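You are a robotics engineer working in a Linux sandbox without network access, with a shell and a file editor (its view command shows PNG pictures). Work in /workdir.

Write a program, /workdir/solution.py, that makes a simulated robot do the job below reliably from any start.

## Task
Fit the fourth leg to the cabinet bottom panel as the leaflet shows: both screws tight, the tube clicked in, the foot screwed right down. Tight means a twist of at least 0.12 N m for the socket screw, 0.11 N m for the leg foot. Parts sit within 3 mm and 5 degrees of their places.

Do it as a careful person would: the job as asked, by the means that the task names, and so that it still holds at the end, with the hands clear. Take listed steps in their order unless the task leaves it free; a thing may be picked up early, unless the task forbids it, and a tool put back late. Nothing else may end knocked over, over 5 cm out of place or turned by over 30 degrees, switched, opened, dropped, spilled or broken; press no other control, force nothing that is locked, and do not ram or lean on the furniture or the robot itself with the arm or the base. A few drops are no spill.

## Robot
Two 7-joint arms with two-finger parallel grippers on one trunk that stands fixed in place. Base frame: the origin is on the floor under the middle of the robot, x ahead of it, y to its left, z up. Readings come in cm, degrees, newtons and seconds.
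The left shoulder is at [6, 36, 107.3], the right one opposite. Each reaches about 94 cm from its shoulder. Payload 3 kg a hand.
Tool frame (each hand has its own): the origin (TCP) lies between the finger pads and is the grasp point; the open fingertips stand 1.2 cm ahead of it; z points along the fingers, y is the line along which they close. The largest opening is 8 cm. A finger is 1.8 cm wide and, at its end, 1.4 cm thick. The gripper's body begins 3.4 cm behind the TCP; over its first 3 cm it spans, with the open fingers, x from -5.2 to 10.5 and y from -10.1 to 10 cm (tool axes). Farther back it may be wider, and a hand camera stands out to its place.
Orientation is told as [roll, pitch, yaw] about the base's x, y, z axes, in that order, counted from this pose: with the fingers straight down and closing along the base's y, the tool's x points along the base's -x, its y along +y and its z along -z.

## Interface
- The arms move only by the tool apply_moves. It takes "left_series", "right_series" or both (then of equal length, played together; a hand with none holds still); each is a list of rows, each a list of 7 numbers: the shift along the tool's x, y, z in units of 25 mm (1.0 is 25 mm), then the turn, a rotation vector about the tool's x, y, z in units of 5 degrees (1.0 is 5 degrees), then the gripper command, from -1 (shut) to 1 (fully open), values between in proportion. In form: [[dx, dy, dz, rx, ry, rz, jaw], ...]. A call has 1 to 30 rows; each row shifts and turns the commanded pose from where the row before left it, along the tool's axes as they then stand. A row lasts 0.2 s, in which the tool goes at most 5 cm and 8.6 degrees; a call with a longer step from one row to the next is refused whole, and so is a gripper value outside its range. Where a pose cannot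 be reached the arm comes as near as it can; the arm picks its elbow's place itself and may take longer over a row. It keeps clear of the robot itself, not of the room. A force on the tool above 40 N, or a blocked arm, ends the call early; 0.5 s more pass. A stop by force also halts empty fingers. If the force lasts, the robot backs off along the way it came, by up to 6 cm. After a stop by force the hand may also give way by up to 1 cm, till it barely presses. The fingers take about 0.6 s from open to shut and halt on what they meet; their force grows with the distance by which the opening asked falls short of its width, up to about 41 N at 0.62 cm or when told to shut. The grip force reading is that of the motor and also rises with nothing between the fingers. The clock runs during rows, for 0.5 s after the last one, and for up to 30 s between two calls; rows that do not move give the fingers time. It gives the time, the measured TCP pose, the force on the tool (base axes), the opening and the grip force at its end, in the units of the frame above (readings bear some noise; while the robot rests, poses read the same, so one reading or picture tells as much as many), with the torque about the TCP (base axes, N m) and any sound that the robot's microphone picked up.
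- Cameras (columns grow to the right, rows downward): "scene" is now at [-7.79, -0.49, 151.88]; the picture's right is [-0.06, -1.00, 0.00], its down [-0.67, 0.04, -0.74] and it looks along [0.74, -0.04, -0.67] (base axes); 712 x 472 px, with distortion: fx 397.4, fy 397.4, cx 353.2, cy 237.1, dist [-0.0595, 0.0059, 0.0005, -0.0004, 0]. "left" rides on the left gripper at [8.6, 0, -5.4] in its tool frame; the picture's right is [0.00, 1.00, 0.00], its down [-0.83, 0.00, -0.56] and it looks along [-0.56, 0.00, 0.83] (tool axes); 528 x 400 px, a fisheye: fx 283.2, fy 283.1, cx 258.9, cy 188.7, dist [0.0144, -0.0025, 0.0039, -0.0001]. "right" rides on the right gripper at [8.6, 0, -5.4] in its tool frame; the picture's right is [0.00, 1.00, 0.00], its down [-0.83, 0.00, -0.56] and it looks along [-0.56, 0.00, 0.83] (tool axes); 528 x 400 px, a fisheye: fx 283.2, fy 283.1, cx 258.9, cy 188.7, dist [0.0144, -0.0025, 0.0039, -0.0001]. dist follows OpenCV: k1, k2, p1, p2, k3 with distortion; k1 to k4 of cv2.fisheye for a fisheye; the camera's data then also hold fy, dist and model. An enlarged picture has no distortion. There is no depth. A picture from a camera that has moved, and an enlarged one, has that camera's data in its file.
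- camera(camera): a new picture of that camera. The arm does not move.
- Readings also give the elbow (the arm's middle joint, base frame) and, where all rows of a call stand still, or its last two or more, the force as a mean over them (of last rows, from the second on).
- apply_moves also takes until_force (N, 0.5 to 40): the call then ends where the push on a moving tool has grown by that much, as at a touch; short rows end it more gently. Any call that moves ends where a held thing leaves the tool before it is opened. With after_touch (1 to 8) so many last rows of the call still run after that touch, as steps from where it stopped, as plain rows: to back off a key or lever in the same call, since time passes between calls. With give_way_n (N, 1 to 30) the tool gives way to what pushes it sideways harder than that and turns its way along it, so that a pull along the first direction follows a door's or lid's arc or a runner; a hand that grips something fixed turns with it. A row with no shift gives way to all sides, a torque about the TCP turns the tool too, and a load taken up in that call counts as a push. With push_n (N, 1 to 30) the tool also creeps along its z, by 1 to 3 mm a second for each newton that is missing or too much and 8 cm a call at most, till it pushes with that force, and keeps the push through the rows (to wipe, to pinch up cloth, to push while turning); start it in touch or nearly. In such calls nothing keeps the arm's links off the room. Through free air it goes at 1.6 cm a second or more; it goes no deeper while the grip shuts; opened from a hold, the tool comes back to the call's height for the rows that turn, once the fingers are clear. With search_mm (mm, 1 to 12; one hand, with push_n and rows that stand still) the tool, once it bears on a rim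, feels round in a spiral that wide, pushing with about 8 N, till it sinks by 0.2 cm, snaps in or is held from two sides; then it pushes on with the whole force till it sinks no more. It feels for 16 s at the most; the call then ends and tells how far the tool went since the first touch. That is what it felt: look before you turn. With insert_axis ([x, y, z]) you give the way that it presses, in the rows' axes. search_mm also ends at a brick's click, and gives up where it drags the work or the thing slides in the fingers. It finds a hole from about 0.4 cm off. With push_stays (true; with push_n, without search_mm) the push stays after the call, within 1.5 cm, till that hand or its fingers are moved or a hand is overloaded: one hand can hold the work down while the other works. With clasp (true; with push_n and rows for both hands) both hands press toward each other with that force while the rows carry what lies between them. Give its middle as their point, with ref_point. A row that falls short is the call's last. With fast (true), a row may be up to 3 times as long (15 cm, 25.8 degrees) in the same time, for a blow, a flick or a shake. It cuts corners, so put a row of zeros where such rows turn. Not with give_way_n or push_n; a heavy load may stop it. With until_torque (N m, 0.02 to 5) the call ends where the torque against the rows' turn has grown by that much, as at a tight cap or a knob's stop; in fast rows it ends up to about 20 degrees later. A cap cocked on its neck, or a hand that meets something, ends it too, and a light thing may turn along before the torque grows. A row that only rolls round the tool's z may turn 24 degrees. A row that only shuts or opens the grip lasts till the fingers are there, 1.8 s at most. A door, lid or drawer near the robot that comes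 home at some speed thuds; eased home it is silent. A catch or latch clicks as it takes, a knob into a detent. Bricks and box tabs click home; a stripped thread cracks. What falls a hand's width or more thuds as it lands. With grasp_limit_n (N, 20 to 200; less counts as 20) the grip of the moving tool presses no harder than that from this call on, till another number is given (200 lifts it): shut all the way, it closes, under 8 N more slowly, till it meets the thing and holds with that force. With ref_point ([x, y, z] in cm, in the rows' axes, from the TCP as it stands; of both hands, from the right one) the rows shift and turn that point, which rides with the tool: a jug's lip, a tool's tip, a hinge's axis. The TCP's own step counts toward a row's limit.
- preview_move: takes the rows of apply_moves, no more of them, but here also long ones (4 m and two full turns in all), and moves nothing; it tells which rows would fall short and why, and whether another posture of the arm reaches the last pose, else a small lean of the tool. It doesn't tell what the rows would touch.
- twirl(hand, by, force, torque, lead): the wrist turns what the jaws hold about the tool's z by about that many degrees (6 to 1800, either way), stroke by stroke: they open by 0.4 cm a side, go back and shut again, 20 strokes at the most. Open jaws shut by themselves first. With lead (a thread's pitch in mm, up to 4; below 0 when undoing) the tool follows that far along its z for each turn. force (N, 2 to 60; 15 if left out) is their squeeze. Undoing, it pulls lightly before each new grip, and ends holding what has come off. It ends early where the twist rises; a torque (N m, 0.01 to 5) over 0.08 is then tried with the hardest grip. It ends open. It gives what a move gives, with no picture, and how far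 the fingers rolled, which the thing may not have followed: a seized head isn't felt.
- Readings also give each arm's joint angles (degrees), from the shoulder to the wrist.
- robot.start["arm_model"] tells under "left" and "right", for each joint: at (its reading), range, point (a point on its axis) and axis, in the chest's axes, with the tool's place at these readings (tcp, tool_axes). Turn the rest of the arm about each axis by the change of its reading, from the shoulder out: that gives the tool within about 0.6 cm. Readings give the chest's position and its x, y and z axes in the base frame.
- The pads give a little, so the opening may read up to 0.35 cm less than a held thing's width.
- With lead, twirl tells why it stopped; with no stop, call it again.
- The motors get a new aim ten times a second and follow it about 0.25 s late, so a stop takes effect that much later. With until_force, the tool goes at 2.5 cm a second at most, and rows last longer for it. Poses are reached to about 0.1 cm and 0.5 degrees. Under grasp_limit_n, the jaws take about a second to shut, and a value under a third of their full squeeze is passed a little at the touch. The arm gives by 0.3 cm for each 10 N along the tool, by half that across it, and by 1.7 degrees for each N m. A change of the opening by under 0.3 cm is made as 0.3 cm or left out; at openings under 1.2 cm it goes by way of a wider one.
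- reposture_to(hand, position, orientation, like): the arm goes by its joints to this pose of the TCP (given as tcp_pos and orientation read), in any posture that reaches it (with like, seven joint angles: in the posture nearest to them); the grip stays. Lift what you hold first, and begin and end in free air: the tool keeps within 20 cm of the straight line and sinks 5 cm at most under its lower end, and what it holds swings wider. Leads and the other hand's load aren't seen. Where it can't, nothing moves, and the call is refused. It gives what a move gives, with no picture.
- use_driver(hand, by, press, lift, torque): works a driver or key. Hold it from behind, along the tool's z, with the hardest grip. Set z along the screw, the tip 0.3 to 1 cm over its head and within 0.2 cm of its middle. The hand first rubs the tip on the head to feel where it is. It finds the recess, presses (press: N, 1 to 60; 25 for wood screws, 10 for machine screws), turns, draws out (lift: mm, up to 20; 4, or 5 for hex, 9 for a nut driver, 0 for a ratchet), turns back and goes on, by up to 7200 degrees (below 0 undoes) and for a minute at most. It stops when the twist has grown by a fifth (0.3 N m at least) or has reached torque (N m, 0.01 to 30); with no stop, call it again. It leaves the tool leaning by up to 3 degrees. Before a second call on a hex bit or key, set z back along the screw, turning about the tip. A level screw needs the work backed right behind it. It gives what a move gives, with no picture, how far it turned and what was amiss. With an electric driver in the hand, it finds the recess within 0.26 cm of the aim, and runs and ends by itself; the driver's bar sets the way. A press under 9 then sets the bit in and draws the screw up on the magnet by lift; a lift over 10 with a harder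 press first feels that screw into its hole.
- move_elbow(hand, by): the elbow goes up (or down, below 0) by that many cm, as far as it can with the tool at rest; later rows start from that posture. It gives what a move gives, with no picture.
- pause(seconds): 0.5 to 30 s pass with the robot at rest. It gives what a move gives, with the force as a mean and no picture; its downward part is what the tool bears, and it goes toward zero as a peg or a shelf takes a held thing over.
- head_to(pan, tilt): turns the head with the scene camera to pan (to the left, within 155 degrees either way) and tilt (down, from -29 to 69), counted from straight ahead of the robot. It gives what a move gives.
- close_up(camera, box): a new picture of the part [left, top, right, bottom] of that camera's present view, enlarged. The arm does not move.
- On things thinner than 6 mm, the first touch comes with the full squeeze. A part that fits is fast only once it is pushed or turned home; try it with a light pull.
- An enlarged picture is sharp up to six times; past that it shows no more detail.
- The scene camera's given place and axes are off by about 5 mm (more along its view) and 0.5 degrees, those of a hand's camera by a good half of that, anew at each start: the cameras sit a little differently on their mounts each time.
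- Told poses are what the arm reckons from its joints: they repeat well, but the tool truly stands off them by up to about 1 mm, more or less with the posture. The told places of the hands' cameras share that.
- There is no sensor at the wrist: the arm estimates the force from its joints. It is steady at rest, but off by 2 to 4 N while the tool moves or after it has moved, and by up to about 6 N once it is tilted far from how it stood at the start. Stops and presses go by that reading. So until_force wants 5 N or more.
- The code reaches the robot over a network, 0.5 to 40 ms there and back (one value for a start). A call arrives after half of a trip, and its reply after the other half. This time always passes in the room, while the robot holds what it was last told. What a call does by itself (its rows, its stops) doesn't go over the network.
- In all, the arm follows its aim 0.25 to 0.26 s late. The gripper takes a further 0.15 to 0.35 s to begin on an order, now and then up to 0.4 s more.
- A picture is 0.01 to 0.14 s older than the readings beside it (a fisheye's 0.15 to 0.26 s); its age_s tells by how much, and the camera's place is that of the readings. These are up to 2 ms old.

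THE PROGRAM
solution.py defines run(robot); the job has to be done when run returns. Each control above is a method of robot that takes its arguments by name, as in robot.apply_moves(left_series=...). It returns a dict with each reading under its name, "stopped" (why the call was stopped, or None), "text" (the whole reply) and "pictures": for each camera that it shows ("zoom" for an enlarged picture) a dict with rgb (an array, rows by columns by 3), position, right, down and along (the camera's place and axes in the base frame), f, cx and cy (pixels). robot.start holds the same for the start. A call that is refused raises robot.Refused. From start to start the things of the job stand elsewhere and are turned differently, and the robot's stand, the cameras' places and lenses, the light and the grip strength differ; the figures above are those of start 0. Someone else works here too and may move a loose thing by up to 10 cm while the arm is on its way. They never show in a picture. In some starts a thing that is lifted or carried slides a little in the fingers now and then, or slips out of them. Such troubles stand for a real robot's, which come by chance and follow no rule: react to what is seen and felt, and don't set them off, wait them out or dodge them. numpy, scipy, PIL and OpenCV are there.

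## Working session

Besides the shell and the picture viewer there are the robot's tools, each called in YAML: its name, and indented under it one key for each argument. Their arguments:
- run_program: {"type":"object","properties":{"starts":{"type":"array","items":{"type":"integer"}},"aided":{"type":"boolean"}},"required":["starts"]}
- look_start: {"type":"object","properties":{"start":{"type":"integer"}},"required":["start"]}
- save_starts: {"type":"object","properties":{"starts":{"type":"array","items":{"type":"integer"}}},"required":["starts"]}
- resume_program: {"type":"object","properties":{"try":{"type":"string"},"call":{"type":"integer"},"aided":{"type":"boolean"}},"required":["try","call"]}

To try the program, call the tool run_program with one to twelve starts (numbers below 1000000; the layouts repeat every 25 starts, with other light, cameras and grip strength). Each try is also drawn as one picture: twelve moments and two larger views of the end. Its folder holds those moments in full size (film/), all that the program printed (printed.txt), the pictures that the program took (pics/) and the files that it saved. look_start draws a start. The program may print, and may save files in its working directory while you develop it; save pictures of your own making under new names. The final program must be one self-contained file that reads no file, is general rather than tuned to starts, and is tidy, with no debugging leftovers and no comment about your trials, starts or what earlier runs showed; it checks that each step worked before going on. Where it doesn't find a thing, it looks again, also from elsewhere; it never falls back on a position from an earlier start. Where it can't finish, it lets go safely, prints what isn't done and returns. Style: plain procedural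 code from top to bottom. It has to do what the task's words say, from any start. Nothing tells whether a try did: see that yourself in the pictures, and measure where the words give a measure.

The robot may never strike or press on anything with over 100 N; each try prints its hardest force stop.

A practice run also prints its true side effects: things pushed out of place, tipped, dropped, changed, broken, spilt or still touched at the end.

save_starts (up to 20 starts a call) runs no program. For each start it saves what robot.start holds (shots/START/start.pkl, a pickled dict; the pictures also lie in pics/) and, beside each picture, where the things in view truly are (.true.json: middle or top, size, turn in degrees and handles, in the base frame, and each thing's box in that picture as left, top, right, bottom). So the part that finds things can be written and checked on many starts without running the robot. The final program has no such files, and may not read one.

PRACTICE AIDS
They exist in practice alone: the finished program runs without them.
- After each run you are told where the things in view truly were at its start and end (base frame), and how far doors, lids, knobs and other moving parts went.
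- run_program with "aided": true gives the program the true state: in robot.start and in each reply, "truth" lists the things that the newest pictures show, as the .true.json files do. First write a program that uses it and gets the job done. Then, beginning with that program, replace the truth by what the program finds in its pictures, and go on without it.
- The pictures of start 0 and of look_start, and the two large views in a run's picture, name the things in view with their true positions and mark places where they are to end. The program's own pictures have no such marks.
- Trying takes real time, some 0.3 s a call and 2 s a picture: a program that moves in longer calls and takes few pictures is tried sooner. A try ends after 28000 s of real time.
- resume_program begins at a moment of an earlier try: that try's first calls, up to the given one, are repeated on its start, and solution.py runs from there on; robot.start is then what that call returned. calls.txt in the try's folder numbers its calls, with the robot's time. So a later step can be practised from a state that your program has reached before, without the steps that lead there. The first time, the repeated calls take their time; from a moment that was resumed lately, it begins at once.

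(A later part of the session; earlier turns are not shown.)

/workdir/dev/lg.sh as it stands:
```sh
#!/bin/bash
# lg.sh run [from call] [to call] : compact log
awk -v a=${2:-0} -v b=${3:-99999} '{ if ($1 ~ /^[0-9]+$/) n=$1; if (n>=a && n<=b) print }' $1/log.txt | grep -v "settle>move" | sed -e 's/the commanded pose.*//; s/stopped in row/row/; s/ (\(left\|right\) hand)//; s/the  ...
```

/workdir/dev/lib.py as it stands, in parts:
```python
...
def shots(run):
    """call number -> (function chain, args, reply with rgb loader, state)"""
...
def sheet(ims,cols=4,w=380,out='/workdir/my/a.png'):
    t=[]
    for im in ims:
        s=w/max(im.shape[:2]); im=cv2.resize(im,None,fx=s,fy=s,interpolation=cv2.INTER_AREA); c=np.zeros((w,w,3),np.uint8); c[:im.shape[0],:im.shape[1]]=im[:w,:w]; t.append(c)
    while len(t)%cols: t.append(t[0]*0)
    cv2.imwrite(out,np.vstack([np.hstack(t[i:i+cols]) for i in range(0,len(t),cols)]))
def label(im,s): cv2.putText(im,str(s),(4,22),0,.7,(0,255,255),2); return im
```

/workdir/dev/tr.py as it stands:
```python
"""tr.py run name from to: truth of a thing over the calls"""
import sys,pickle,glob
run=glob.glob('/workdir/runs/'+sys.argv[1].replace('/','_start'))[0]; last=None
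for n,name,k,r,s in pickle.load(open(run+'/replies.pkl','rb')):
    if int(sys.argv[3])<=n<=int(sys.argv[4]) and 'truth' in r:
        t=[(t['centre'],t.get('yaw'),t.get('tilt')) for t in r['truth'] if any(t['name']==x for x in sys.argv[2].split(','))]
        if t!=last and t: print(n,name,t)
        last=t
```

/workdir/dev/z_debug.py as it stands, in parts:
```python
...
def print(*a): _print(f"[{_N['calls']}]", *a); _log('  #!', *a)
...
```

```bash
cd /workdir; W=185 dev/lg.sh runs/069_start234 130 320 | grep -v "outline share\|look close_up\|set_opening\|park" | cut -c1-200 | head -170; python3 dev/tr.py 069/234 "cabinet bottom panel" 130 330
```

```text
131 t160 set_screws>feel_screw>move L [81.09 35.64 84.21] [ 0 0 -98] F[0 0 2] w2.2 j[ 11 -11 56 -92]
 # felt True
133 t163 take_screw>take>travel L [72.12 3.2 88.8 ] [ 0 0 -94] F[-1 -1 2] w3.1 j[ 15 -13 57 -61]
 # seen screw block err [-0.01 0.06 0. ] tilt 0.0/0 yaw -0.0
 # screw screw err [-0.14 -0.16 -0.05] tilt 0.0/15 yaw 57.2
137 t166 take_screw>take>travel L [72.2 3.22 88.73] [ 0 0 -66] F[0 0 2] w3.1 j[ 10 -9 57 -35]
139 t168 take>grip>move L [72.22 3.27 79.22] [ 0 0 -66] F[0 0 3] w3.1 j[ 9 -10 50 -34]
140 t171 take>grip>move L [72.16 3.22 78.74] [ 0 0 -66] F[0 1 0] w3.1 j[ 9 -10 50 -35]
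142 t174 take>lift_off>move L [72.08 3.24 82.65] [ 0 0 -66] F[ 0 -1 1] w0.99 j[ 10 -10 52 -35]
144 t177 sight_seat>go_to_any>travel L [82.93 33.98 87.1 ] [ 0 0 -75] F[2 0 2] w0.99 j[ 8 -8 62 -70]
 # seat [81.5 38.83 75.9 ] 82.40 socket err [0. 0.03 0.05] tilt 0.0/0 yaw -0.6
148 t179 show_load>go_to_any>travel L [71.1 30.2 80.33] [ 0 0 -90] F[ 0 -1 0] w0.99 j[ 12 -12 38 -77]
 # load [-0.37 0.08 2.72] [ 0.18 -0.03 -0.98] screw err [-0.01 -0.31 -0.13] tilt 10.2/16 yaw 59.6
152 t182 lower_into>go_over>travel L [81.97 41.96 80.93] [ -2 10 -98] F[-2 -2 1] w0.99 j[ 7 -19 56 -91]
154 t185 set_screws>lower_into>move L [81.97 41.95 78.88] [ -2 10 -98] F[1 0 1] w0.99 j[ 6 -19 55 -90] |stopped: row 6: TOUCH; 
155 t186 set_screws>lower_into>move L [81.92 41.95 79.41] [ -2 10 -98] F[-1 1 1] w0.99 j[ 6 -19 55 -90]
158 t189 set_screws>lower_into>move L [81.98 42.08 78.88] [ -1 10 -98] F[-1 0 0] w0.99 j[ 6 -20 54 -90] |stopped: row 8: TOUCH; 
159 t190 set_screws>lower_into>move L [81.96 42.07 79.42] [ -2 10 -98] F[-1 -1 -1] w0.99 j[ 6 -19 56 -90]
161 t193 set_screws>lower_into>move L [82. 41.91 78.36] [ -1 10 -98] F[-1 0 1] w0.99 j[ 6 -19 54 -90] |stopped: row 9: TOUCH; 
163 t195 set_screws>feel_screw>move L [81.89 42.14 78.34] [ 0 0 -98] F[ 0 -2 3] w2.2 j[ 12 -14 54 -96]
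166 t199 set_screws>feel_screw>move L [81.87 42.14 84.26] [ 0 0 -98] F[-1 0 1] w2.18 j[ 13 -13 58 -97]
 # felt True
#STEP put the screw block back call 166
170 t209 lift>take>travel R [71. 4.36 86.27] [-7 0 86] F[ 1 -1 -1] w6.23 j[ 9 -14 51 -46]
 # seen screw block err [-0.06 0.04 0. ] tilt 0.0/0 yaw 0.2
174 t213 lift>take>travel R [71. 4.39 86.2 ] [-7 0 86] F[ 1 0 -1] w6.23 j[ 9 -15 50 -46]
176 t216 take>grip>move R [72.2 4.37 76.34] [-7 0 86] F[2 1 1] w6.23 j[ 8 -15 45 -46]
178 t219 take>lift_off>move R [72.21 4.42 80.37] [-7 0 86] F[ 0 0 -2] w5.02 j[ 9 -15 48 -46]
180 t220 set_down>go_over>travel R [81.07 -6.36 78.39] [-7 0 87] F[1 0 1] w5.02 j[ 8 -14 53 -59]
181 t223 carry>set_down>move R [80.98 -6.23 76.36] [-7 0 88] F[0 0 1] w5.02 j[ 8 -14 52 -60] |stopped: row 8: TOUCH; 
183 t225 set_down>release>move R [80.29 -6.26 82.28] [-7 0 88] F[ 0 0 -1] w6.23 j[ 9 -14 54 -59]
#STEP drive the screws call 183
185 t229 sight_tool_block>go_to_any>travel R [ 76.85 -19.48 103.03] [ 0 0 15] F[1 1 1] w6.23 j[ 0 0 71 -2]
 # seen tool block err [-0.05 0.14 0. ] tilt 0.0/0 yaw -0.2
 # seen screw block err [0.02 0.15 0. ] tilt 0.0/0 yaw -0.3
 # seen tube err [-0.09 0.11 0. ] tilt 90.0/90 yaw -89.3
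189 t232 draw_driver>take>travel R [ 83.16 -13.77 92.05] [ 0 -62 0] F[1 3 2] w7.99 j[-42 5 -20 38]
 # seen driver err [ 0.74 0.09 -4.4 ] tilt 0.0/0 yaw -89.5
 # seen tool block err [0.35 0.22 0. ] tilt 0.0/0 yaw 3.3
193 t234 draw_driver>take>travel R [ 83.16 -13.87 92.06] [ 0 -62 0] F[1 3 4] w7.99 j[-43 6 -21 38]
195 t236 take>grip>move R [ 88.41 -13.83 89.17] [ 0 -62 0] F[-1 3 3] w7.99 j[-40 5 -14 38]
197 t240 take_driver>draw_driver>move R [ 88.33 -13.8 98.2 ] [ 0 -62 0] F[ 0 2 -3] w4.19 j[-38 2 -10 34]
199 t243 fetch_driver>hand_over>travel R [73.07 5.29 91.45] [ 0 -50 50] F[ 0 3 -1] w4.19 j[ 32 -44 -6 5]
202 t247 fetch_driver>hand_over>travel L [ 75.41 8. 103.3 ] [ 0 -12 -130] F[0 0 1] w7.99 j[ 28 -8 83 -105]
206 t252 hand_over>grip>move L [74.47 6.95 96.41] [ 0 -12 -130] F[0 1 1] w7.99 j[ 27 -9 73 -104]
209 t256 hand_over>release>move R [69.7 1.24 96.01] [ 0 -50 50] F[2 3 2] w7.99 j[ 38 -44 -7 6]
214 t267 show_load>go_to_any>travel L [71.85 28.96 99.19] [ 0 0 -120] F[ 1 0 -2] w4.19 j[ 22 -11 59 -108]
215 t270 feel_length>touch_down>move L [71.86 28.9 95.6 ] [ 0 0 -120] F[-1 0 -2] w4.19 j[ 21 -12 55 -107] |stopped: row 15: TOUCH; 
216 t272 feel_length>touch_down>move L [71.84 28.95 95.6 ] [ 0 0 -120] F[-1 0 -1] w4.19 j[ 21 -12 55 -107] |stopped: row 6: TOUCH; 
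217 t273 show_load>feel_length>move L [71.85 29.02 99.11] [ 0 0 -120] F[ 2 0 -3] w4.19 j[ 22 -11 59 -108]
 # length [ 0. 0. 19.8]
 # tip contrast 0.085 [array([ 0.04, 0.15, -0.07])]
 # load [ 0.16 0.1 19.8 ] [-0.01 -0. -1. ] driver err [ 0.05 0.03 -4.47] tilt 0.5/1 yaw 89.8
221 t275 sight_seat>go_to_any>travel L [ 78.91 34.44 101.72] [ 0 0 -120] F[ 0 0 -3] w4.19 j[ 20 -12 70 -113]
 # seat [81.52 38.86 75.9 ] 82.74 socket err [0.02 0.06 0.05] tilt 0.0/0 yaw -0.3
225 t278 show_load>go_to_any>travel L [71.89 28.97 99.14] [ 0 0 -120] F[-1 0 -3] w4.19 j[ 22 -11 59 -108]
226 t281 feel_length>touch_down>move L [71.97 28.91 95.58] [ 0 0 -120] F[ 0 -1 0] w4.19 j[ 21 -12 55 -107] |stopped: row 15: TOUCH; 
227 t283 feel_length>touch_down>move L [71.94 28.92 95.58] [ 0 0 -120] F[-1 0 1] w4.19 j[ 21 -12 56 -107] |stopped: row 6: TOUCH; 
228 t284 show_load>feel_length>move L [71.88 29.09 99.05] [ 0 0 -120] F[ 0 -1 -3] w4.19 j[ 22 -11 59 -108]
 # length [ 0.16 0.1 19.8 ]
 # tip contrast 0.086 [array([-0.04, 0.04, -0.11])]
 # load [ 0.1 0.1 19.8] [-0. -0. -1.] driver err [ 0.06 0.03 -4.51] tilt 0.5/1 yaw 89.8
232 t286 drive_screws>go_over>travel L [ 81.04 35.54 100.54] [ 0 0 -118] F[ 0 0 -2] w4.19 j[ 18 -13 73 -112]
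234 t312 drive_screws use_driver L [81.06 35.44 96.16] [ 0 0 -115] F[ 0 0 -3] w4.19 j[ 17 -13 68 -109] |stopped: the twist has grown |heard: click
235 t314 drive_screws>move L [ 81.05 35.42 100.26] [ 0 0 -115] F[-1 2 -2] w4.19 j[ 18 -13 72 -109]
237 t314 sight_seat>go_to_any>travel L [ 78.93 34.45 101.64] [ 0 0 -120] F[-1 0 -2] w4.19 j[ 19 -12 70 -113]
 # seat [81.54 38.86 75.9 ] 82.73 socket err [0.04 0.06 0.05] tilt 0.0/0 yaw -0.3
241 t317 show_load>go_to_any>travel L [71.92 28.9 99.2 ] [ 0 0 -120] F[-1 -2 -3] w4.19 j[ 22 -11 60 -107]
242 t321 feel_length>touch_down>move L [71.93 28.94 95.57] [ 0 0 -120] F[ 0 -1 0] w4.19 j[ 21 -12 56 -107] |stopped: row 15: TOUCH; 
243 t322 feel_length>touch_down>move L [71.94 28.92 95.57] [ 0 0 -120] F[ 0 -1 0] w4.19 j[ 21 -12 56 -107] |stopped: row 5: TOUCH; 
244 t323 show_load>feel_length>move L [71.93 28.89 99.18] [ 0 0 -120] F[ 0 -2 -3] w4.19 j[ 22 -11 60 -107]
 # length [ 0.1 0.1 19.8]
 # tip contrast 0.086 [array([ 0.05, 0.18, -0.11])]
 # load [ 0.12 -0. 19.8 ] [-0. 0. -1.] driver err [-0.05 0.05 -4.51] tilt 0.2/0 yaw -89.9
248 t326 drive_screws>go_over>travel L [ 81.91 42.14 100.52] [ 0 0 -117] F[-1 0 -3] w4.19 j[ 17 -12 74 -117]
250 t407 drive_screws use_driver L [81.86 41.73 96.07] [ 0 0 -117] F[ 0 1 -2] w4.19 j[ 16 -13 69 -116] |stopped: it turns freely and follows no thread
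251 t408 drive_screws>move L [ 81.89 41.68 100.02] [ 0 0 -117] F[-1 -1 -2] w4.19 j[ 16 -12 74 -116]
 #! Trouble: the second screw was not driven home: it turns freely and follows no thread
253 t409 sight_seat>go_to_any>travel L [ 78.95 34.71 101.79] [ 0 0 -120] F[-1 0 -2] w4.19 j[ 19 -12 70 -113]
 # seat [81.53 38.89 75.9 ] 82.67 socket err [-0.07 0.09 0.05] tilt 0.0/0 yaw -0.3
257 t411 show_load>go_to_any>travel L [71.91 28.9 99.09] [ 0 0 -120] F[ 0 1 -2] w4.19 j[ 21 -11 60 -107]
258 t415 feel_length>touch_down>move L [71.94 28.91 95.49] [ 0 0 -120] F[ 0 -2 -1] w4.19 j[ 20 -12 56 -107] |stopped: row 16: TOUCH; 
259 t417 feel_length>touch_down>move L [71.99 28.91 95.49] [ 0 0 -120] F[ 1 -2 -1] w4.19 j[ 20 -12 56 -107] |stopped: row 6: TOUCH; 
260 t418 show_load>feel_length>move L [71.92 28.91 99.05] [ 0 0 -120] F[ 0 -1 -2] w4.19 j[ 21 -11 60 -107]
 # length [ 0.12 -0. 19.8 ]
 # tip contrast 0.085 [array([-0.04, 0.14, -0.23])]
 # load [ 0.04 -0.02 19.8 ] [-0. 0. -1.] driver err [-0. 0.07 -4.63] tilt 0.4/0 yaw 90.0
264 t420 drive_screws>go_over>travel L [ 81.87 42.12 100.5 ] [ 0 0 -117] F[-2 1 -2] w4.19 j[ 16 -12 74 -117]
266 t479 drive_screws use_driver L [81.96 41.98 94. ] [ 0 0 -117] F[ 0 1 -4] w4.19 j[ 16 -13 67 -116] |stopped: it turns freely and follows no thread
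267 t480 drive_screws>move L [81.97 41.93 97.97] [ 0 0 -117] F[ -3 -3 -12] w4.19 j[ 16 -13 72 -116]
 #! Trouble: the second screw was not driven home: it turns freely and follows no thread
272 t485 sight_seat>go_to_any>travel L [ 71.19 44.05 101.63] [ 0 0 -105] F[ 0 1 -1] w4.19 j[ 17 -7 61 -108]
 # seat [72.68 49.31 75.9 ] 101.33 socket err [-0.02 0.01 -0.65] tilt 0.0/1 yaw 0.3
276 t487 show_load>go_to_any>travel L [67.07 36.65 99.17] [ 0 0 -120] F[-1 0 -1] w4.19 j[ 21 -7 55 -116]
277 t491 feel_length>touch_down>move L [67.2 36.66 95.93] [ 0 0 -120] F[ 0 0 -2] w4.19 j[ 20 -8 51 -115] |stopped: row 14: TOUCH; 
278 t492 feel_length>touch_down>move L [67.19 36.65 95.93] [ 0 0 -120] F[-1 -1 -1] w4.19 j[ 20 -8 51 -115] |stopped: row 5: TOUCH; 
279 t493 show_load>feel_length>move L [67.03 36.69 99.12] [ 0 0 -120] F[ 1 0 -1] w4.19 j[ 21 -7 55 -116]
 # length [ 0.04 -0.02 19.8 ]
 # tip contrast 0.087 [array([-0.02, 0.06, -0.19])]
 # load [ 0.33 0.08 19.8 ] [-0.01 -0. -1. ] driver err [ 0.03 0.13 -4.59] tilt 0.7/1 yaw -89.7
283 t496 drive_screws>go_over>travel L [ 72.06 52.46 100.49] [ 0 -1 -119] F[0 1 0] w4.19 j[ 15 -8 63 -128]
287 t522 drive_screws use_driver L [72.23 52.57 94.74] [ -1 -1 -118] F[-2 -1 -5] w4.19 j[ 15 -8 58 -128] |stopped: it turns freely and follows no thread
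288 t524 drive_screws>move L [72.2 52.56 98.76] [ -1 -1 -118] F[ -1 -2 -15] w4.19 j[ 15 -8 63 -128]
 #! Trouble: the second screw was not driven home: it turns freely and follows no thread
293 t528 sight_seat>go_to_any>travel L [ 63.57 26.08 100.96] [ 0 0 -105] F[ 0 0 -2] w4.19 j[ 23 -5 55 -92]
 #! Trouble: the socket is not where it was
300 t534 sight_seat>go_to_any>travel L [ 69.61 52.52 101.69] [ 0 0 -105] F[-2 0 -3] w4.19 j[ 12 -5 61 -116]
 #! Trouble: the socket is not where it was
307 t539 sight_seat>go_to_any>travel L [ 69.56 52.7 101.82] [ 0 0 -105] F[-2 -1 -2] w4.19 j[ 12 -5 61 -117]
 #! Trouble: the socket is not where it was
314 t543 sight_seat>go_to_any>travel L [ 69.47 52.7 101.83] [ 0 0 -105] F[ 1 0 -2] w4.19 j[ 14 -6 61 -116]
 #! Trouble: the socket is not where it was
#STEP put the driver back call 316
 #! Trouble: lost track of 'panel'
 #! Trouble: lost track of 'panel'
130 apply_moves [([71.1, 28.0, 80.1], 83.0, 0)]
267 apply_moves [([71.0, 27.5, 82.1], 83.0, 6)]
269 apply_moves [([66.3, 35.6, 80.5], 101.0, 1)]
288 apply_moves [([66.3, 35.3, 82.6], 102.0, 7)]
290 apply_moves [([64.3, 43.1, 81.5], 106.0, 3)]
291 close_up [([64.4, 43.1, 81.4], 106.0, 3)]
292 preview_move [([64.3, 43.1, 81.3], 106.0, 4)]
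```

```bash
cd /workdir; cat dev/lib.py | head -60; ls runs/069_start234/pics | tr '\n' ' ' | cut -c1-1500; python3 dev/tr.py 069/234 "socket screw" 130 300
```

```text
import glob,pickle,sys
exec(''.join(open(f).read() for f in sorted(glob.glob('/workdir/src/[a-f]_*.py'))))
np.set_printoptions(precision=2, suppress=True, linewidth=200)
import re,json,os
def restore(b):
    s=pickle.loads(b)
    for k in 'PLACES HELD HOMES DONE EDGES FAULTS MOUNTS LENSES OPENING DRAWN LET_GO'.split():
        o=globals()[k]; o.clear(); o.extend(s.get(k,[])) if isinstance(o,list) else o.update(s.get(k,{}))
    for n in SHAPES: LET_GO.setdefault(n, [])
    for l in LENSES.values(): l['rgb']=np.zeros(l['rgb'],np.uint8)
    SHAPES['panel']=(SHAPES['panel'][:14]+leg(*SEAT[:3,3]))[:s['panel']] if isinstance(s['panel'],int) else SHAPES['panel'][:14]+s['panel']; READINGS.update(s['READINGS'])
_cache={}
def shots(run):
    """call number -> (function chain, args, reply with rgb loader, state)"""
    run=run if run.startswith('/') else glob.glob('/workdir/runs/'+run.replace('/','_start'))[0]
    if run not in _cache:
        R=[x for x in pickle.load(open(run+'/replies.pkl','rb')) if x[4]]
        chain={int(l.split()[0]):l.split()[2] for l in open(run+'/log.txt') if re.match(r'\d+ t.* close_up',l)}
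        files=sorted(glob.glob(run+'/pics/*_zoom.png'),key=lambda f:int(f.split('/')[-1].split('_')[0]))[-len(R):]
        _cache[run]={n:(chain[n],k,r,s,f) for (n,_,k,r,s),f in zip(R,files)}
    return _cache[run]
def replay(run,call):
    """restore the state at this close_up and make command() serve its picture"""
    global command
    chain,k,r,s,f=shots(run)[call]; restore(s)
    pic=dict(r['pictures']['zoom'],rgb=cv2.imread(f)[...,::-1].copy())
    def command(name,**a): return {'pictures':{'zoom':pic},'stopped':None}
    return k['camera'],pic,r.get('truth',[])
def draw(pic,view,parts,pose,col=(0,255,0),im=None,gain=1):
    im=np.clip(pic['rgb'][...,::-1]*float(gain),0,255).astype(np.uint8) if im is None else im
    for p in parts:
        h=cv2.convexHull(np.round(project(view,apply(pose,p['outline']))*16).astype(np.int32)); cv2.polylines(im,[h],True,col,1,cv2.LINE_AA,4)
    return im
def sheet(ims,cols=4,w=380,out='/workdir/my/a.png'):
    t=[]
    for im in ims:
        s=w/max(im.shape[:2]); im=cv2.resize(im,None,fx=s,fy=s,interpolation=cv2.INTER_AREA); c=np.zeros((w,w,3),np.uint8); c[:im.shape[0],:im.shape[1]]=im[:w,:w]; t.append(c)
    while len(t)%cols: t.append(t[0]*0)
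    cv2.imwrite(out,np.vstack([np.hstack(t[i:i+cols]) for i in range(0,len(t),cols)]))
def label(im,s): cv2.putText(im,str(s),(4,22),0,.7,(0,255,255),2); return im
000_left.json 000_left.png 000_right.json 000_right.png 000_scene.json 000_scene.png 002_scene.json 002_scene.png 008_zoom.json 008_zoom.png 013_zoom.json 013_zoom.png 018_zoom.json 018_zoom.png 037_zoom.json 037_zoom.png 052_zoom.json 052_zoom.png 056_zoom.json 056_zoom.png 061_zoom.json 061_zoom.png 066_zoom.json 066_zoom.png 070_zoom.json 070_zoom.png 075_zoom.json 075_zoom.png 087_zoom.json 087_zoom.png 091_zoom.json 091_zoom.png 106_zoom.json 106_zoom.png 126_zoom.json 126_zoom.png 139_zoom.json 139_zoom.png 143_zoom.json 143_zoom.png 159_zoom.json 159_zoom.png 172_zoom.json 172_zoom.png 176_zoom.json 176_zoom.png 200_zoom.json 200_zoom.png 217_zoom.json 217_zoom.png 221_zoom.json 221_zoom.png 252_zoom.json 252_zoom.png 256_zoom.json 256_zoom.png 264_zoom.json 264_zoom.png 274_zoom.json 274_zoom.png 281_zoom.json 281_zoom.png 291_zoom.json 291_zoom.png 298_zoom.json 298_zoom.png 307_zoom.json 307_zoom.png 311_zoom.json 311_zoom.png 318_zoom.json 318_zoom.png 329_zoom.json 329_zoom.png 333_zoom.json 333_zoom.png 336_zoom.json 336_zoom.png 340_zoom.json 340_zoom.png 343_zoom.json 343_zoom.png 347_zoom.json 347_zoom.png 350_zoom.json 350_zoom.png 354_zoom.json 354_zoom.png 357_zoom.json 357_zoom.png 365_zoom.json 365_zoom.png 398_zoom.json 398_zoom.png 401_zoom.json 401_zoom.png 405_zoom.json 405_zoom.png 408_zoom.json 408_zoom.png 409_zoom.json 409_zoom.png 413_zoom.json 413_zoom.png 417_zoom.json 417_zoom.png 423_zoom.json 423_zoom.png 427_zoom.json 427_zoom.png 440_zoom.
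130 apply_moves [([81.1, 35.5, 76.9], 78.0, 0)]
135 close_up [([72.3, 3.4, 77.3], 87.0, 15)]
141 apply_moves [([72.1, 3.4, 77.3], 85.0, 16)]
142 apply_moves [([72.1, 3.4, 81.2], 85.0, 16)]
144 apply_moves [([82.9, 34.1, 85.6], 76.0, 16)]
146 close_up [([81.1, 35.5, 76.9], 78.0, 0)]
150 close_up [([71.2, 30.3, 78.8], 61.0, 16)]
152 apply_moves [([82.1, 42.4, 79.5], 53.0, 6)]
153 apply_moves [([82.0, 42.4, 78.1], 54.0, 6)]
154 apply_moves [([82.0, 42.4, 77.5], 54.0, 6)]
155 apply_moves [([82.0, 42.4, 78.0], 54.0, 6)]
156 apply_moves [([82.0, 42.4, 78.1], 54.0, 6)]
157 apply_moves [([82.0, 42.5, 78.0], 54.0, 6)]
158 apply_moves [([82.1, 42.5, 77.5], 54.0, 5)]
159 apply_moves [([82.0, 42.5, 78.0], 54.0, 6)]
160 apply_moves [([81.9, 42.3, 77.9], 53.0, 6)]
161 apply_moves [([82.1, 42.3, 76.9], 54.0, 9)]
162 apply_moves [([81.9, 42.5, 76.9], 20.0, 30)]
164 apply_moves [([82.0, 42.4, 76.8], 25.0, 31)]
223 close_up [([82.0, 42.4, 76.8], 25.0, 31), ([81.1, 35.5, 76.9], 78.0, 0)]
227 apply_moves [([82.0, 42.4, 76.8], 25.0, 30), ([81.1, 35.5, 76.9], 78.0, 0)]
239 close_up [([82.0, 42.4, 76.8], 25.0, 30), ([81.1, 35.5, 75.7], 137.0, 0)]
255 close_up [([82.5, 42.1, 76.9], -66.0, 48), ([81.1, 35.5, 75.7], 137.0, 0)]
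259 apply_moves [([82.5, 42.1, 76.9], -67.0, 48), ([81.1, 35.5, 75.7], 137.0, 0)]
260 apply_moves [([82.5, 42.1, 76.9], -67.0, 49), ([81.1, 35.5, 75.7], 137.0, 0)]
270 close_up [([77.5, 54.0, 75.5], 66.0, 167), ([73.4, 46.0, 76.3], 156.0, 1)]
271 preview_move [([77.3, 54.2, 75.0], 68.0, 180), ([73.4, 46.0, 76.3], 156.0, 1)]
291 close_up [([70.4, 54.2, 77.5], 161.0, 3)]
292 preview_move [([70.4, 54.2, 77.5], 161.0, 4)]
298 close_up [([70.4, 54.2, 77.5], 161.0, 4)]
```

```bash
cd /workdir; cat dev/tr.py; grep -h "# load.*screw err" runs/0[56]*/log.txt | awk '{for(i=1;i<=NF;i++) if($i=="tilt") print $(i+1)}' | awk -F/ '{print $2}' | sort -n | uniq -c | tr '\n' ';'; echo; grep "# load.*screw err" runs/0[56]*/log.txt | awk '{for(i=1;i<=NF;i++) if($i=="tilt") {split($(i+1),a,"/"); if (a[2]>=7) print}}' | sed 's/runs.//; s/log.txt: *# load//' | cut -c1-150
```

```text
"""tr.py run name from to: truth of a thing over the calls"""
import sys,pickle,glob
run=glob.glob('/workdir/runs/'+sys.argv[1].replace('/','_start'))[0]; last=None
for n,name,k,r,s in pickle.load(open(run+'/replies.pkl','rb')):
    if int(sys.argv[3])<=n<=int(sys.argv[4]) and 'truth' in r:
        t=[(t['centre'],t.get('yaw'),t.get('tilt')) for t in r['truth'] if any(t['name']==x for x in sys.argv[2].split(','))]
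        if t!=last and t: print(n,name,t)
        last=t
     25 0;     39 1;     37 2;     11 3;      7 4;      2 5;      1 6;      1 7;      1 8;      1 10;      1 16;      1 33;      1 37;      1 38;      1 41;      4 42;      2 43;      1 46;
051_start156/ [ 0.81 -0.07  2.24] [-0.66  0.02 -0.75] screw err [-0.09 -0.04  0.13] tilt 41.6/43 yaw -83.6
062_start184/ [ 0.88 -0.06  2.16] [-0.68  0.01 -0.74] screw err [-0.03  0.05 -0.03] tilt 42.4/43 yaw 23.5
062_start184/ [ 0.88 -0.02  2.26] [-0.67 -0.   -0.74] screw err [-0.08 -0.06  0.09] tilt 42.5/41 yaw 53.1
062_start186/ [ 0.01 -0.24  2.54] [ 0.    0.08 -1.  ] screw err [ 0.   -0.02 -0.  ] tilt 5.1/8 yaw 0.1
062_start191/ [-0.18  0.06  2.55] [ 0.05 -0.02 -1.  ] screw err [ 0.05 -0.23 -0.13] tilt 2.9/7 yaw -30.3
067_start1010/ [ 0.83 -0.02  2.11] [-0.67  0.   -0.74] screw err [ 0.04 -0.01  0.18] tilt 42.5/42 yaw -53.7
067_start1010/ [ 0.65 -0.01  2.27] [-0.6   0.01 -0.8 ] screw err [0.01 0.04 0.11] tilt 36.6/37 yaw -52.8
067_start214/ [ 0.77 -0.05  2.16] [-0.66  0.02 -0.75] screw err [-0.05 -0.04  0.15] tilt 41.1/42 yaw -57.5
067_start215/ [ 0.95 -0.02  2.18] [-0.69  0.01 -0.72] screw err [ 0.05 -0.1   0.04] tilt 43.6/46 yaw -28.7
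067_start222/ [ 0.69 -0.05  2.29] [-0.6   0.01 -0.8 ] screw err [-0.01  0.05  0.11] tilt 37.1/33 yaw 59.7
067_start222/ [ 0.5  -0.05  2.17] [-0.57  0.01 -0.82] screw err [-0.07 -0.05  0.11] tilt 35.0/38 yaw 53.3
068_start225/ [0.95 0.02 2.1 ] [-0.69 -0.01 -0.72] screw err [-0.04  0.09  0.07] tilt 44.1/42 yaw -77.1
068_start233/ [-0.04 -0.3   2.41] [ 0.01  0.12 -0.99] screw err [ 0.01 -0.08  0.09] tilt 6.8/10 yaw 37.1
069_start227/ [0.75 0.12 2.14] [-0.65 -0.03 -0.76] screw err [ 0.   -0.06  0.05] tilt 41.1/42 yaw 27.9
069_start234/ [-0.37  0.08  2.72] [ 0.18 -0.03 -0.98] screw err [-0.01 -0.31 -0.13] tilt 10.2/16 yaw 59.6
```

```bash
cd /workdir; W=185 dev/lg.sh runs/069_start227 555 645 | grep -v "outline share\|look close_up\|set_opening\|park" | cut -c1-200 | head -70; python3 dev/tr.py 069/227 "cabinet bottom panel" 1 645
```

```text
556 t859 screw_foot>feel_foot>move L [81.73 42.4 89.73] [ 0 0 -30] F[ 0 0 -1] w7.4 j[ 2 -1 62 -34]
558 t865 feel_foot>touch_down>move L [81.71 42.39 87.47] [ 0 0 -30] F[-1 0 1] w0.0 j[ 1 -1 60 -34] |stopped: row 11: TOUCH; 
559 t867 feel_foot>touch_down>move L [81.72 42.4 87.46] [ 0 0 -30] F[-1 0 2] w0.0 j[ 2 -1 60 -34] |stopped: row 7: TOUCH; 
560 t868 screw_foot>feel_foot>move L [81.71 42.4 89.67] [ 0 0 -30] F[-1 0 0] w0.0 j[ 2 -1 61 -34]
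 # shown 1421 count 1433
#STEP put the parts block back call 561
#STEP put the panel back call 561
563 t872 drag>take>travel L [64.34 41.83 95.58] [ 0 0 -28] F[ 1 -1 0] w8.0 j[ 2 -1 48 -34]
567 t875 drag>take>travel L [62.13 42.62 95.64] [ 0 0 -28] F[1 1 0] w8.0 j[ 1 0 47 -34]
569 t878 take>grip>move L [62.32 42.5 85.57] [ 0 0 -28] F[0 0 0] w8.0 j[ 1 -1 34 -34]
571 t884 drag_panel>drag>move L [75.17 37.66 85.57] [ 0 0 -29] F[-6 4 2] w4.72 j[ 2 -2 47 -30]
573 t886 drag>release>move L [75.29 37.51 91.48] [ 0 0 -29] F[-1 0 -1] w8.0 j[ 2 -2 53 -29]
 #! Trouble: the panel is not back in its place
 # after panel err [ 0.45 -0.12 0. ] tilt 0.0/0 yaw -0.0 [([85.4, 24.5, 80.1], 0)]
579 t894 drag>take>travel L [77.59 37.02 95.47] [ 0 0 -32] F[-1 1 -1] w8.0 j[ 2 -2 61 -32]
583 t896 drag>take>travel L [75.45 37.77 95.6 ] [ 0 0 -32] F[ 0 1 -1] w8.0 j[ 2 -2 58 -33]
585 t899 take>grip>move L [75.33 37.81 85.63] [ 0 0 -32] F[0 0 1] w8.0 j[ 2 -2 48 -32]
587 t902 drag_panel>drag>move L [75.18 37.78 85.61] [ 0 0 -29] F[-3 2 0] w4.68 j[ 2 -2 48 -30]
589 t905 drag>release>move L [75.31 37.55 91.54] [ 0 0 -29] F[ 1 0 -1] w7.96 j[ 2 -1 54 -29]
 # after panel err [ 0.48 -0.05 0. ] tilt 0.0/0 yaw -0.1 [([85.4, 24.5, 80.1], 0)]
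 #! Trouble: the panel is not back in its place
 # after panel err [ 0.48 -0.05 0. ] tilt 0.0/0 yaw -0.1 [([85.4, 24.5, 80.1], 0)]
595 t912 drag>take>travel L [77.5 37.11 95.5 ] [ 0 0 -32] F[ 0 1 -1] w7.96 j[ 2 -1 61 -32]
599 t914 drag>take>travel L [75.42 37.95 95.73] [ 0 0 -32] F[0 1 0] w7.96 j[ 2 -1 58 -33]
602 t919 take>grip>move L [75.44 37.85 85.65] [ 0 0 -32] F[0 0 0] w7.96 j[ 2 -2 48 -33]
604 t921 drag_panel>drag>move L [75.25 37.84 85.63] [ 0 0 -28] F[-4 4 2] w4.68 j[ 1 -1 48 -29]
606 t924 drag>release>move L [75.37 37.58 91.56] [ 0 0 -28] F[0 0 1] w7.96 j[ 1 -1 53 -29]
 # after panel err [ 0.39 -0.17 0. ] tilt 0.0/0 yaw -0.2 [([85.5, 24.6, 80.1], 0)]
 #! Trouble: the panel is not back in its place
 # after panel err [ 0.39 -0.17 0. ] tilt 0.0/0 yaw -0.2 [([85.5, 24.6, 80.1], 0)]
612 t933 drag>take>travel L [77.43 37.02 95.7 ] [ 0 0 -32] F[ 1 -1 -1] w7.96 j[ 1 -1 60 -32]
616 t935 drag>take>travel L [75.48 37.79 95.46] [ 0 0 -32] F[2 0 0] w7.96 j[ 1 -1 58 -33]
618 t938 take>grip>move L [75.4 37.91 85.66] [ 0 0 -32] F[2 0 0] w7.96 j[ 1 -1 48 -33]
620 t941 drag_panel>drag>move L [75.24 37.83 85.64] [ 0 0 -29] F[-3 5 3] w4.64 j[ 0 -1 48 -30]
622 t944 drag>release>move L [75.3 37.44 91.6 ] [ 0 0 -29] F[0 0 0] w8.0 j[ 1 -1 54 -29]
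 # after panel err [ 0.4 -0.06 0. ] tilt 0.0/0 yaw -0.2 [([85.5, 24.5, 80.1], 0)]
 #! Trouble: the panel is not back in its place
#STEP put the screwdriver back call 625
627 t954 lift>take>travel L [ 59.19 -11.67 86.28] [ 7 4 -98] F[ 1 0 -1] w5.6 j[ 18 -27 49 -39]
 # seen screw block err [0.06 0.13 0. ] tilt 0.0/0 yaw -0.0
 # seen screwdriver err [ 0.21 -0.06 -0.46] tilt 85.7/22 yaw 1.4
631 t959 lift>take>travel L [ 59.14 -11.42 86.13] [ 8 4 -99] F[2 0 0] w5.6 j[ 18 -28 48 -39]
633 t962 take>grip>move L [ 60.5 -10.9 76.22] [ 8 4 -98] F[1 0 0] w5.6 j[ 15 -30 41 -38]
635 t965 take>lift_off>move L [ 60.46 -10.85 80.3 ] [ 8 4 -98] F[ 0 0 -1] w3.2 j[ 16 -29 44 -39]
637 t967 set_down>go_over>travel L [64.37 16.78 78.19] [ 7 4 -100] F[0 0 0] w3.2 j[ 13 -32 25 -57]
638 t969 carry>set_down>move L [64.45 16.88 76.24] [ 7 4 -100] F[1 0 0] w3.2 j[ 12 -33 23 -56] |stopped: row 8: TOUCH; 
640 t971 set_down>release>move L [63.54 16.52 82.12] [ 8 4 -100] F[ 1 0 -1] w5.6 j[ 16 -30 27 -58]
 #! Not done: put the panel back
1 head_to [([84.5, 25.3, 80.1], 92.0, 0)]
40 apply_moves [([73.3, 30.0, 80.1], 92.0, 0)]
156 apply_moves [([73.2, 30.0, 80.1], 92.0, 0)]
444 apply_moves [([73.3, 30.0, 80.1], 92.0, 0)]
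529 twirl [([73.2, 30.0, 80.1], 92.0, 0)]
544 apply_moves [([73.3, 30.0, 80.1], 92.0, 0)]
548 apply_moves [([73.2, 30.0, 80.1], 92.0, 0)]
570 apply_moves [([73.3, 30.0, 80.1], 92.0, 0)]
571 apply_moves [([85.4, 24.5, 80.1], 88.0, 0)]
603 apply_moves [([85.5, 24.6, 80.1], 88.0, 0)]
620 apply_moves [([85.5, 24.5, 80.1], 88.0, 0)]
```

```bash
cd /workdir; cat > /tmp/s.py <<'E'
exec(open('/workdir/dev/lib.py').read())
S=shots('069/234')
ims=[]
for c in S:
    if 130<=c<=260 and ('screw' in S[c][0] ):
        if 'carry' in S[c][0] or 'driver' in S[c][0] or 'feel' in S[c][0]: continue
        ims.append(label(cv2.imread(S[c][4]),c)); print(c,S[c][0])
sheet(ims[:12],4,380)
E
python3 /tmp/s.py; cat src/b_vision.py | sed -n 1,260p
```

```text
135 set_screws>take_screw>take>sight_screw>sight>look
146 set_screws>sight_seat>look
150 set_screws>measure_load>show_load>look
223 drive_screws>sight_seat>look
230 drive_screws>measure_load>show_load>look
239 drive_screws>sight_seat>look
246 drive_screws>measure_load>show_load>look
255 drive_screws>sight_seat>look
# ---------------------------------------------------------------- pictures

def camera_pose(picture):
    pose = shift(*picture['position'])
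    pose[:3, :3] = Rotation.from_matrix(np.transpose([picture[key] for key in ('right', 'down', 'along')])).as_matrix()
    return pose


def project(view, points):
    local = (np.asarray(points) - view['pose'][:3, 3]) @ view['pose'][:3, :3]
    return local[..., :2] / np.maximum(local[..., 2:], 0.5) * view['f'] + view['centre']


def back_project(view, pixels, height):
    """The points at that height which show at the pixels."""
    flat = (np.atleast_2d(pixels) - view['centre']) / view['f']
    rays = np.c_[flat, np.ones(len(flat))] @ view['pose'][:3, :3].T
    eye = view['pose'][:3, 3]
    return eye + rays * ((height - eye[2]) / np.minimum(rays[:, 2:], -1e-3))


def in_picture(view, points, border=0):
    pixels = project(view, points)
    return np.all((pixels >= border) & (pixels < np.array(view['light'].shape[::-1]) - 1 - border), axis=-1)


def make_view(picture):
    """An enlarged picture with its camera: grey values, and logarithms of brightness and of two colour ratios."""
    rgb = cv2.GaussianBlur(picture['rgb'].astype(np.float32), (0, 0), 1.0)
    colour = np.log(rgb + 4)
    return dict(pose=camera_pose(picture), f=picture['f'], centre=np.array([picture['cx'], picture['cy']]),
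                grey=rgb.mean(2), hidden=np.zeros(rgb.shape[:2], bool),
                light=colour.mean(2), warm=colour[..., 0] - colour[..., 2], red=colour[..., 0] - colour[..., 1])


def sample(image, pixels):
    pixels = np.asarray(pixels, np.float32)
    flat = pixels.reshape(-1, pixels.shape[-2], 2)
    values = cv2.remap(np.asarray(image, np.float32), flat, None, cv2.INTER_LINEAR, borderMode=cv2.BORDER_REPLICATE)
    return values.reshape(pixels.shape[:-1])


def pixels_per_cm(view, point):
    return view['f'] / ((point - view['pose'][:3, 3]) @ view['pose'][:3, 2])


def above(values, level, softness):
    return np.clip((values - level) / softness, -1, 1)


def colour_evidence(view, panel):
    """For each colour, how much each pixel speaks for it (1) or against it (-1).

    Colours are judged against the blue table top, which takes out the light's strength and cast.
    Where the white panel, whose mask is given, fills much of the picture, the table's colour is inferred from it.
    """
    if panel.mean() > 0.4:
        ground, offsets = panel, (0.85, 0.32, 0.155)
    else:
        smooth = cv2.blur(view['warm'], (7, 7))
        lit = (view['light'] > np.median(view['light'][~panel]) - 0.7) & ~view['hidden']
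        ground, offsets = lit & (smooth < np.percentile(smooth[lit], 4) + 0.08), (0, 0, 0)
    light, warm, red = (view[key] - np.median(view[key][ground]) + offset for key, offset in zip(('light', 'warm', 'red'), offsets))
    table = np.minimum(-above(cv2.blur(warm, (3, 3)), 0.115, 0.05), above(light, -1.3, 0.2))
    plain = np.minimum(-table, np.maximum(-above(warm, 0.52, 0.1), -above(light, -1.3, 0.2)))
    tinted = above(warm, 0.58, 0.1)
    wood = np.minimum(tinted, -above(red, 0.56, 0.06))
    evidence = {
        'white': np.minimum(plain, above(light, 0.42, 0.1)),
        'grey': np.minimum.reduce([plain, -above(light, 0.5, 0.1), np.maximum(above(light, -0.45, 0.15), 0.6)]),
        'black': np.minimum(plain, -above(light, -0.15, 0.15)),
        'wood': np.minimum(wood, 0.7 - 0.3 * above(light, 0.1, 0.15)),
        'lit wood': np.minimum(wood, 0.5 + 0.5 * above(light, 0.1, 0.15)),
        'orange': np.minimum.reduce([tinted, above(red, 0.5, 0.05), -above(red, 1.0, 0.1)]),
        'red': above(red, 1.0, 0.15),
        'steel': np.minimum(-tinted, above(light, -0.3, 0.2)),
    }
    # Another thing may stand in front, so only bare table speaks fully against a colour.
    evidence = {key: np.maximum(value, -0.65 - 0.35 * table) for key, value in evidence.items()}
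    evidence.update(any=-0.3 * table, table=table)
    return {key: value * ~view['hidden'] for key, value in evidence.items()}


def paint(view, parts, pose):
    """The picture region that the parts cover, and for each of its pixels the number of the part."""
    outlines = [project(view, apply(pose, part['outline'])) for part in parts]
    size = view['light'].shape[::-1]
    low = np.clip(np.min([points.min(0) for points in outlines], 0), 0, np.subtract(size, 1)).astype(int)
    high = np.clip(np.max([points.max(0) for points in outlines], 0) + 2, low + 1, size).astype(int)
    labels = np.zeros((high - low)[::-1], np.uint8)
    eye = (view['pose'][:3, 3] - pose[:3, 3]) @ pose[:3, 2]
    for index in np.argsort([-abs(part['middle'][2] - eye) for part in parts]):
        hull = cv2.convexHull(np.round(np.clip(outlines[index] - low, -3e4, 3e4) * 16).astype(np.int32))
        cv2.fillConvexPoly(labels, hull, int(index) + 1, shift=4)
    return (slice(low[1], high[1]), slice(low[0], high[0])), labels


def agreement(view, evidence, parts, pose):
    """The evidence summed over the shape's picture, and the area that this picture has."""
    region, labels = paint(view, parts, pose)
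    total = area = 0.0
    for number, part in enumerate(parts, 1):
        mask = (labels == number).view(np.uint8)
        count = cv2.countNonZero(mask)
        total += count * cv2.mean(evidence[part['colour']][region], mask)[0]
        area += count * (part['colour'] != 'any')
    return total, max(area, 1.0)


def silhouette(view, parts, pose, margin=0):
    region, labels = paint(view, parts, pose)
    mask = np.zeros(view['light'].shape, np.uint8)
    mask[region] = labels > 0
    return cv2.dilate(mask, np.ones((2 * margin + 1,) * 2, np.uint8)) > 0


def refine(view, evidence, parts, posed, steps, tolerance=0.02, stiffness=0.0):
    """Fit the shape, whose pose is posed(values). Gives the pose and the share of it that agrees."""
    steps = np.array(steps, float)
    area = agreement(view, evidence, parts, posed(0 * steps))[1]

    def misfit(values):
        return stiffness * values @ values - agreement(view, evidence, parts, posed(values * steps))[0] / area

    values = 0 * steps
    for size in (1.0, 0.3):
        simplex = values + size * np.vstack([0 * steps, np.eye(len(steps))])
        values = minimize(misfit, values, method='Nelder-Mead', options=dict(
            initial_simplex=simplex, xatol=tolerance, fatol=1.0, maxfev=60 * len(steps))).x
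    total, area = agreement(view, evidence, parts, posed(values * steps))
    return posed(values * steps), total / area


def slid(pose):
    """The poses that a thing takes when it is shifted and turned on a level top."""
    return lambda values: shift(*values[:2]) @ about(pose[:3, 3], turn(Z, values[2])) @ pose


def refine_standing(view, evidence, name, pose):
    extent = np.ptp(outline(SHAPES[name], pose), axis=0)[:2].max()
    step = min(0.8, extent / 8)
    return refine(view, evidence, SHAPES[name], slid(pose), (step, step, 125 * step / extent), tolerance=0.05)


def merit(view, evidence, name, pose):
    """How well the pose explains the picture, in pixels. One in which the thing could hardly be counts for less.

    From one side, a standing foot looks like one that leans toward the eye, so its last pictures count as well.
    """
    total = agreement(view, evidence, SHAPES[name], pose)[0]
    for earlier, black, point in FOOT_VIEWS[-3:] * (name == 'foot'):
        weight = (pixels_per_cm(view, point) / pixels_per_cm(earlier, point)) ** 2
        total += weight * max(agreement(earlier, {'black': black}, SHAPES[name], pose)[0], 0)
    points = apply(pose, thing_skin(name))
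    sunk_in = name in ('socket', 'foot', 'tube') and room(points, ['socket', 'foot', 'tube']) < -1
    overhanging = name == 'screwdriver' and not on_table(points, -5).all()
    return total * (0.7 if sunk_in or overhanging else 1)


def search(view, evidence, name, rests):
    """Try the thing in all headings, for each stance at its spots, and refine the best tries."""
    parts = coloured(name)
    main = max(parts, key=lambda part: len(part['inner']))
    limit = np.array(view['light'].shape[::-1]) - 1

    def votes(part, pose, spots):
        pixels = project(view, spots[:, None] + apply(pose, part['inner']))
        inside = np.all((pixels >= 0) & (pixels <= limit), axis=-1)
        pixels = np.clip(pixels, 0, limit).astype(int)
        return evidence[part['colour']][pixels[..., 1], pixels[..., 0]] * inside

    fits = []
    for stance, spots in rests:
        spots = spots[np.mean(votes(main, stance, spots) > 0, axis=1) > 0.15]
        tries = []
        for yaw in range(0, 360, 12) if len(spots) else ():
            pose = turn(Z, yaw) @ stance
            scores = np.hstack([votes(part, pose, spots) for part in parts]).mean(1)
            tries += [shift(*spot) @ pose for spot in spots[np.argsort(-scores)[:4]]]
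        chosen = []
        for pose in sorted(tries, key=lambda pose: -agreement(view, evidence, SHAPES[name], pose)[0]):
            if len(chosen) < 4 and all(distance(pose, other) > 3 or turn_between(pose, other) > 40 for other in chosen):
                chosen.append(pose)
        fits += [refine_standing(view, evidence, name, pose) for pose in chosen]
    return max(fits, default=(None, -1.0), key=lambda fit: merit(view, evidence, name, fit[0]))


def explain(view, evidence, name, pose):
    """Take the pixels that a thing accounts for out of the evidence for other things."""
    parts = SHAPES[name][2:] if name == 'panel' else SHAPES[name]
    for colour in {part['colour'] for part in parts}:
        mask = silhouette(view, [part for part in parts if part['colour'] == colour], pose, 2)
        for key in ('any', 'wood', 'lit wood') if 'wood' in colour else ('any', 'grey', 'black', 'orange'):
            evidence[key][mask] = np.minimum(evidence[key][mask], -0.2)


def rim_points(view, parts, pose):
    """Points on the shape's visible outline, in its own frame, and the outward way at each in the picture."""
    points, normals = [], []
    for part in parts:
        pixels = project(view, apply(pose, part['outline']))
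        ring = cv2.convexHull(pixels.astype(np.float32), returnPoints=False).ravel()
        for start, end in zip(ring, np.roll(ring, -1)):
            edge = pixels[end] - pixels[start]
            count = int(norm(edge) / 6 + 0.7)
            for share in (np.arange(count) + 0.5) / max(count, 1):
                points.append(part['outline'][start] * (1 - share) + part['outline'][end] * share)
                normals.append(unit([edge[1], -edge[0]]))
    if not points:
        return points, normals
    points, normals = np.array(points), np.array(normals)
    covered = silhouette(view, parts, pose) | view['hidden']
    beside = project(view, apply(pose, points)) + 3 * normals
    visible = in_picture(view, apply(pose, points), 8) & (sample(covered, beside) < 0.5)
    return points[visible], normals[visible]


def fit_outline(view, parts, posed, spreads, reaches):
    """Fit a shape's outline to the edges of something dark on a light ground.

    The pose is posed(values), and the values are expected within their spreads. One more value is the
    width by which all edges seem to lie too far out. Gives the pose and the share of the outline that is on an edge.
    """
    spreads = np.r_[spreads, 0.03]
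    values = np.zeros(len(spreads))
    scale = pixels_per_cm(view, middle(parts, posed(values)))
    for reach in reaches:
        points, normals = rim_points(view, parts, posed(values))
        if len(points) < 12:
            return posed(values), 0.0
        pixels = project(view, apply(posed(values), points))
        offsets = np.arange(-int(reach * scale) - 2, int(reach * scale) + 3)
        slopes = np.gradient(sample(view['grey'], pixels[:, None] + offsets[:, None] * normals[:, None]), axis=1)
        peaks = np.maximum(slopes - 0.7 * slopes.max(1, keepdims=True), 0)
        peaks *= np.abs(offsets - offsets[slopes.argmax(1), None]) < 5
        edges = pixels + normals * (peaks @ offsets / (peaks.sum(1) + 1e-6))[:, None]
        strong = slopes.max(1) > max(0.25 * np.percentile(slopes.max(1), 80), 1.0)

        def misses(values):
            return np.sum((project(view, apply(posed(values), points)) - edges) * normals, axis=1)[strong] / scale + values[-1]

        def residuals(values):
            bounded = np.arctan(misses(values) / (0.15 * reach)) * 0.15 * reach
            return np.r_[bounded / (0.004 * np.sqrt(len(points))), values / spreads]

        values = least_squares(residuals, values, x_scale=spreads).x
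    return posed(values), np.sum(np.abs(misses(values)) < 0.04) / len(points)


def find_tip(view, pose):
    """Lay the outline of the driver's bit on its faint edges. Gives the tip's place and the mean contrast."""
    points, normals = rim_points(view, BIT, pose)
    shifts = grid((-1.6, 1.6), (-1.6, 1.6), 0.02) * pixels_per_cm(view, pose[:3, 3])
    spots = project(view, apply(pose, points)) + shifts[:, None]
    contrast = sample(view['light'], spots + 3 * normals) - sample(view['light'], spots - 3 * normals)
    contrast = np.clip(contrast, -0.1, 0.1).mean(1)
    return back_project(view, project(view, pose[:3, 3]) + shifts[contrast.argmax()], pose[2, 3])[0], contrast.max()


def fit_tube_end(view, end, rings):
```

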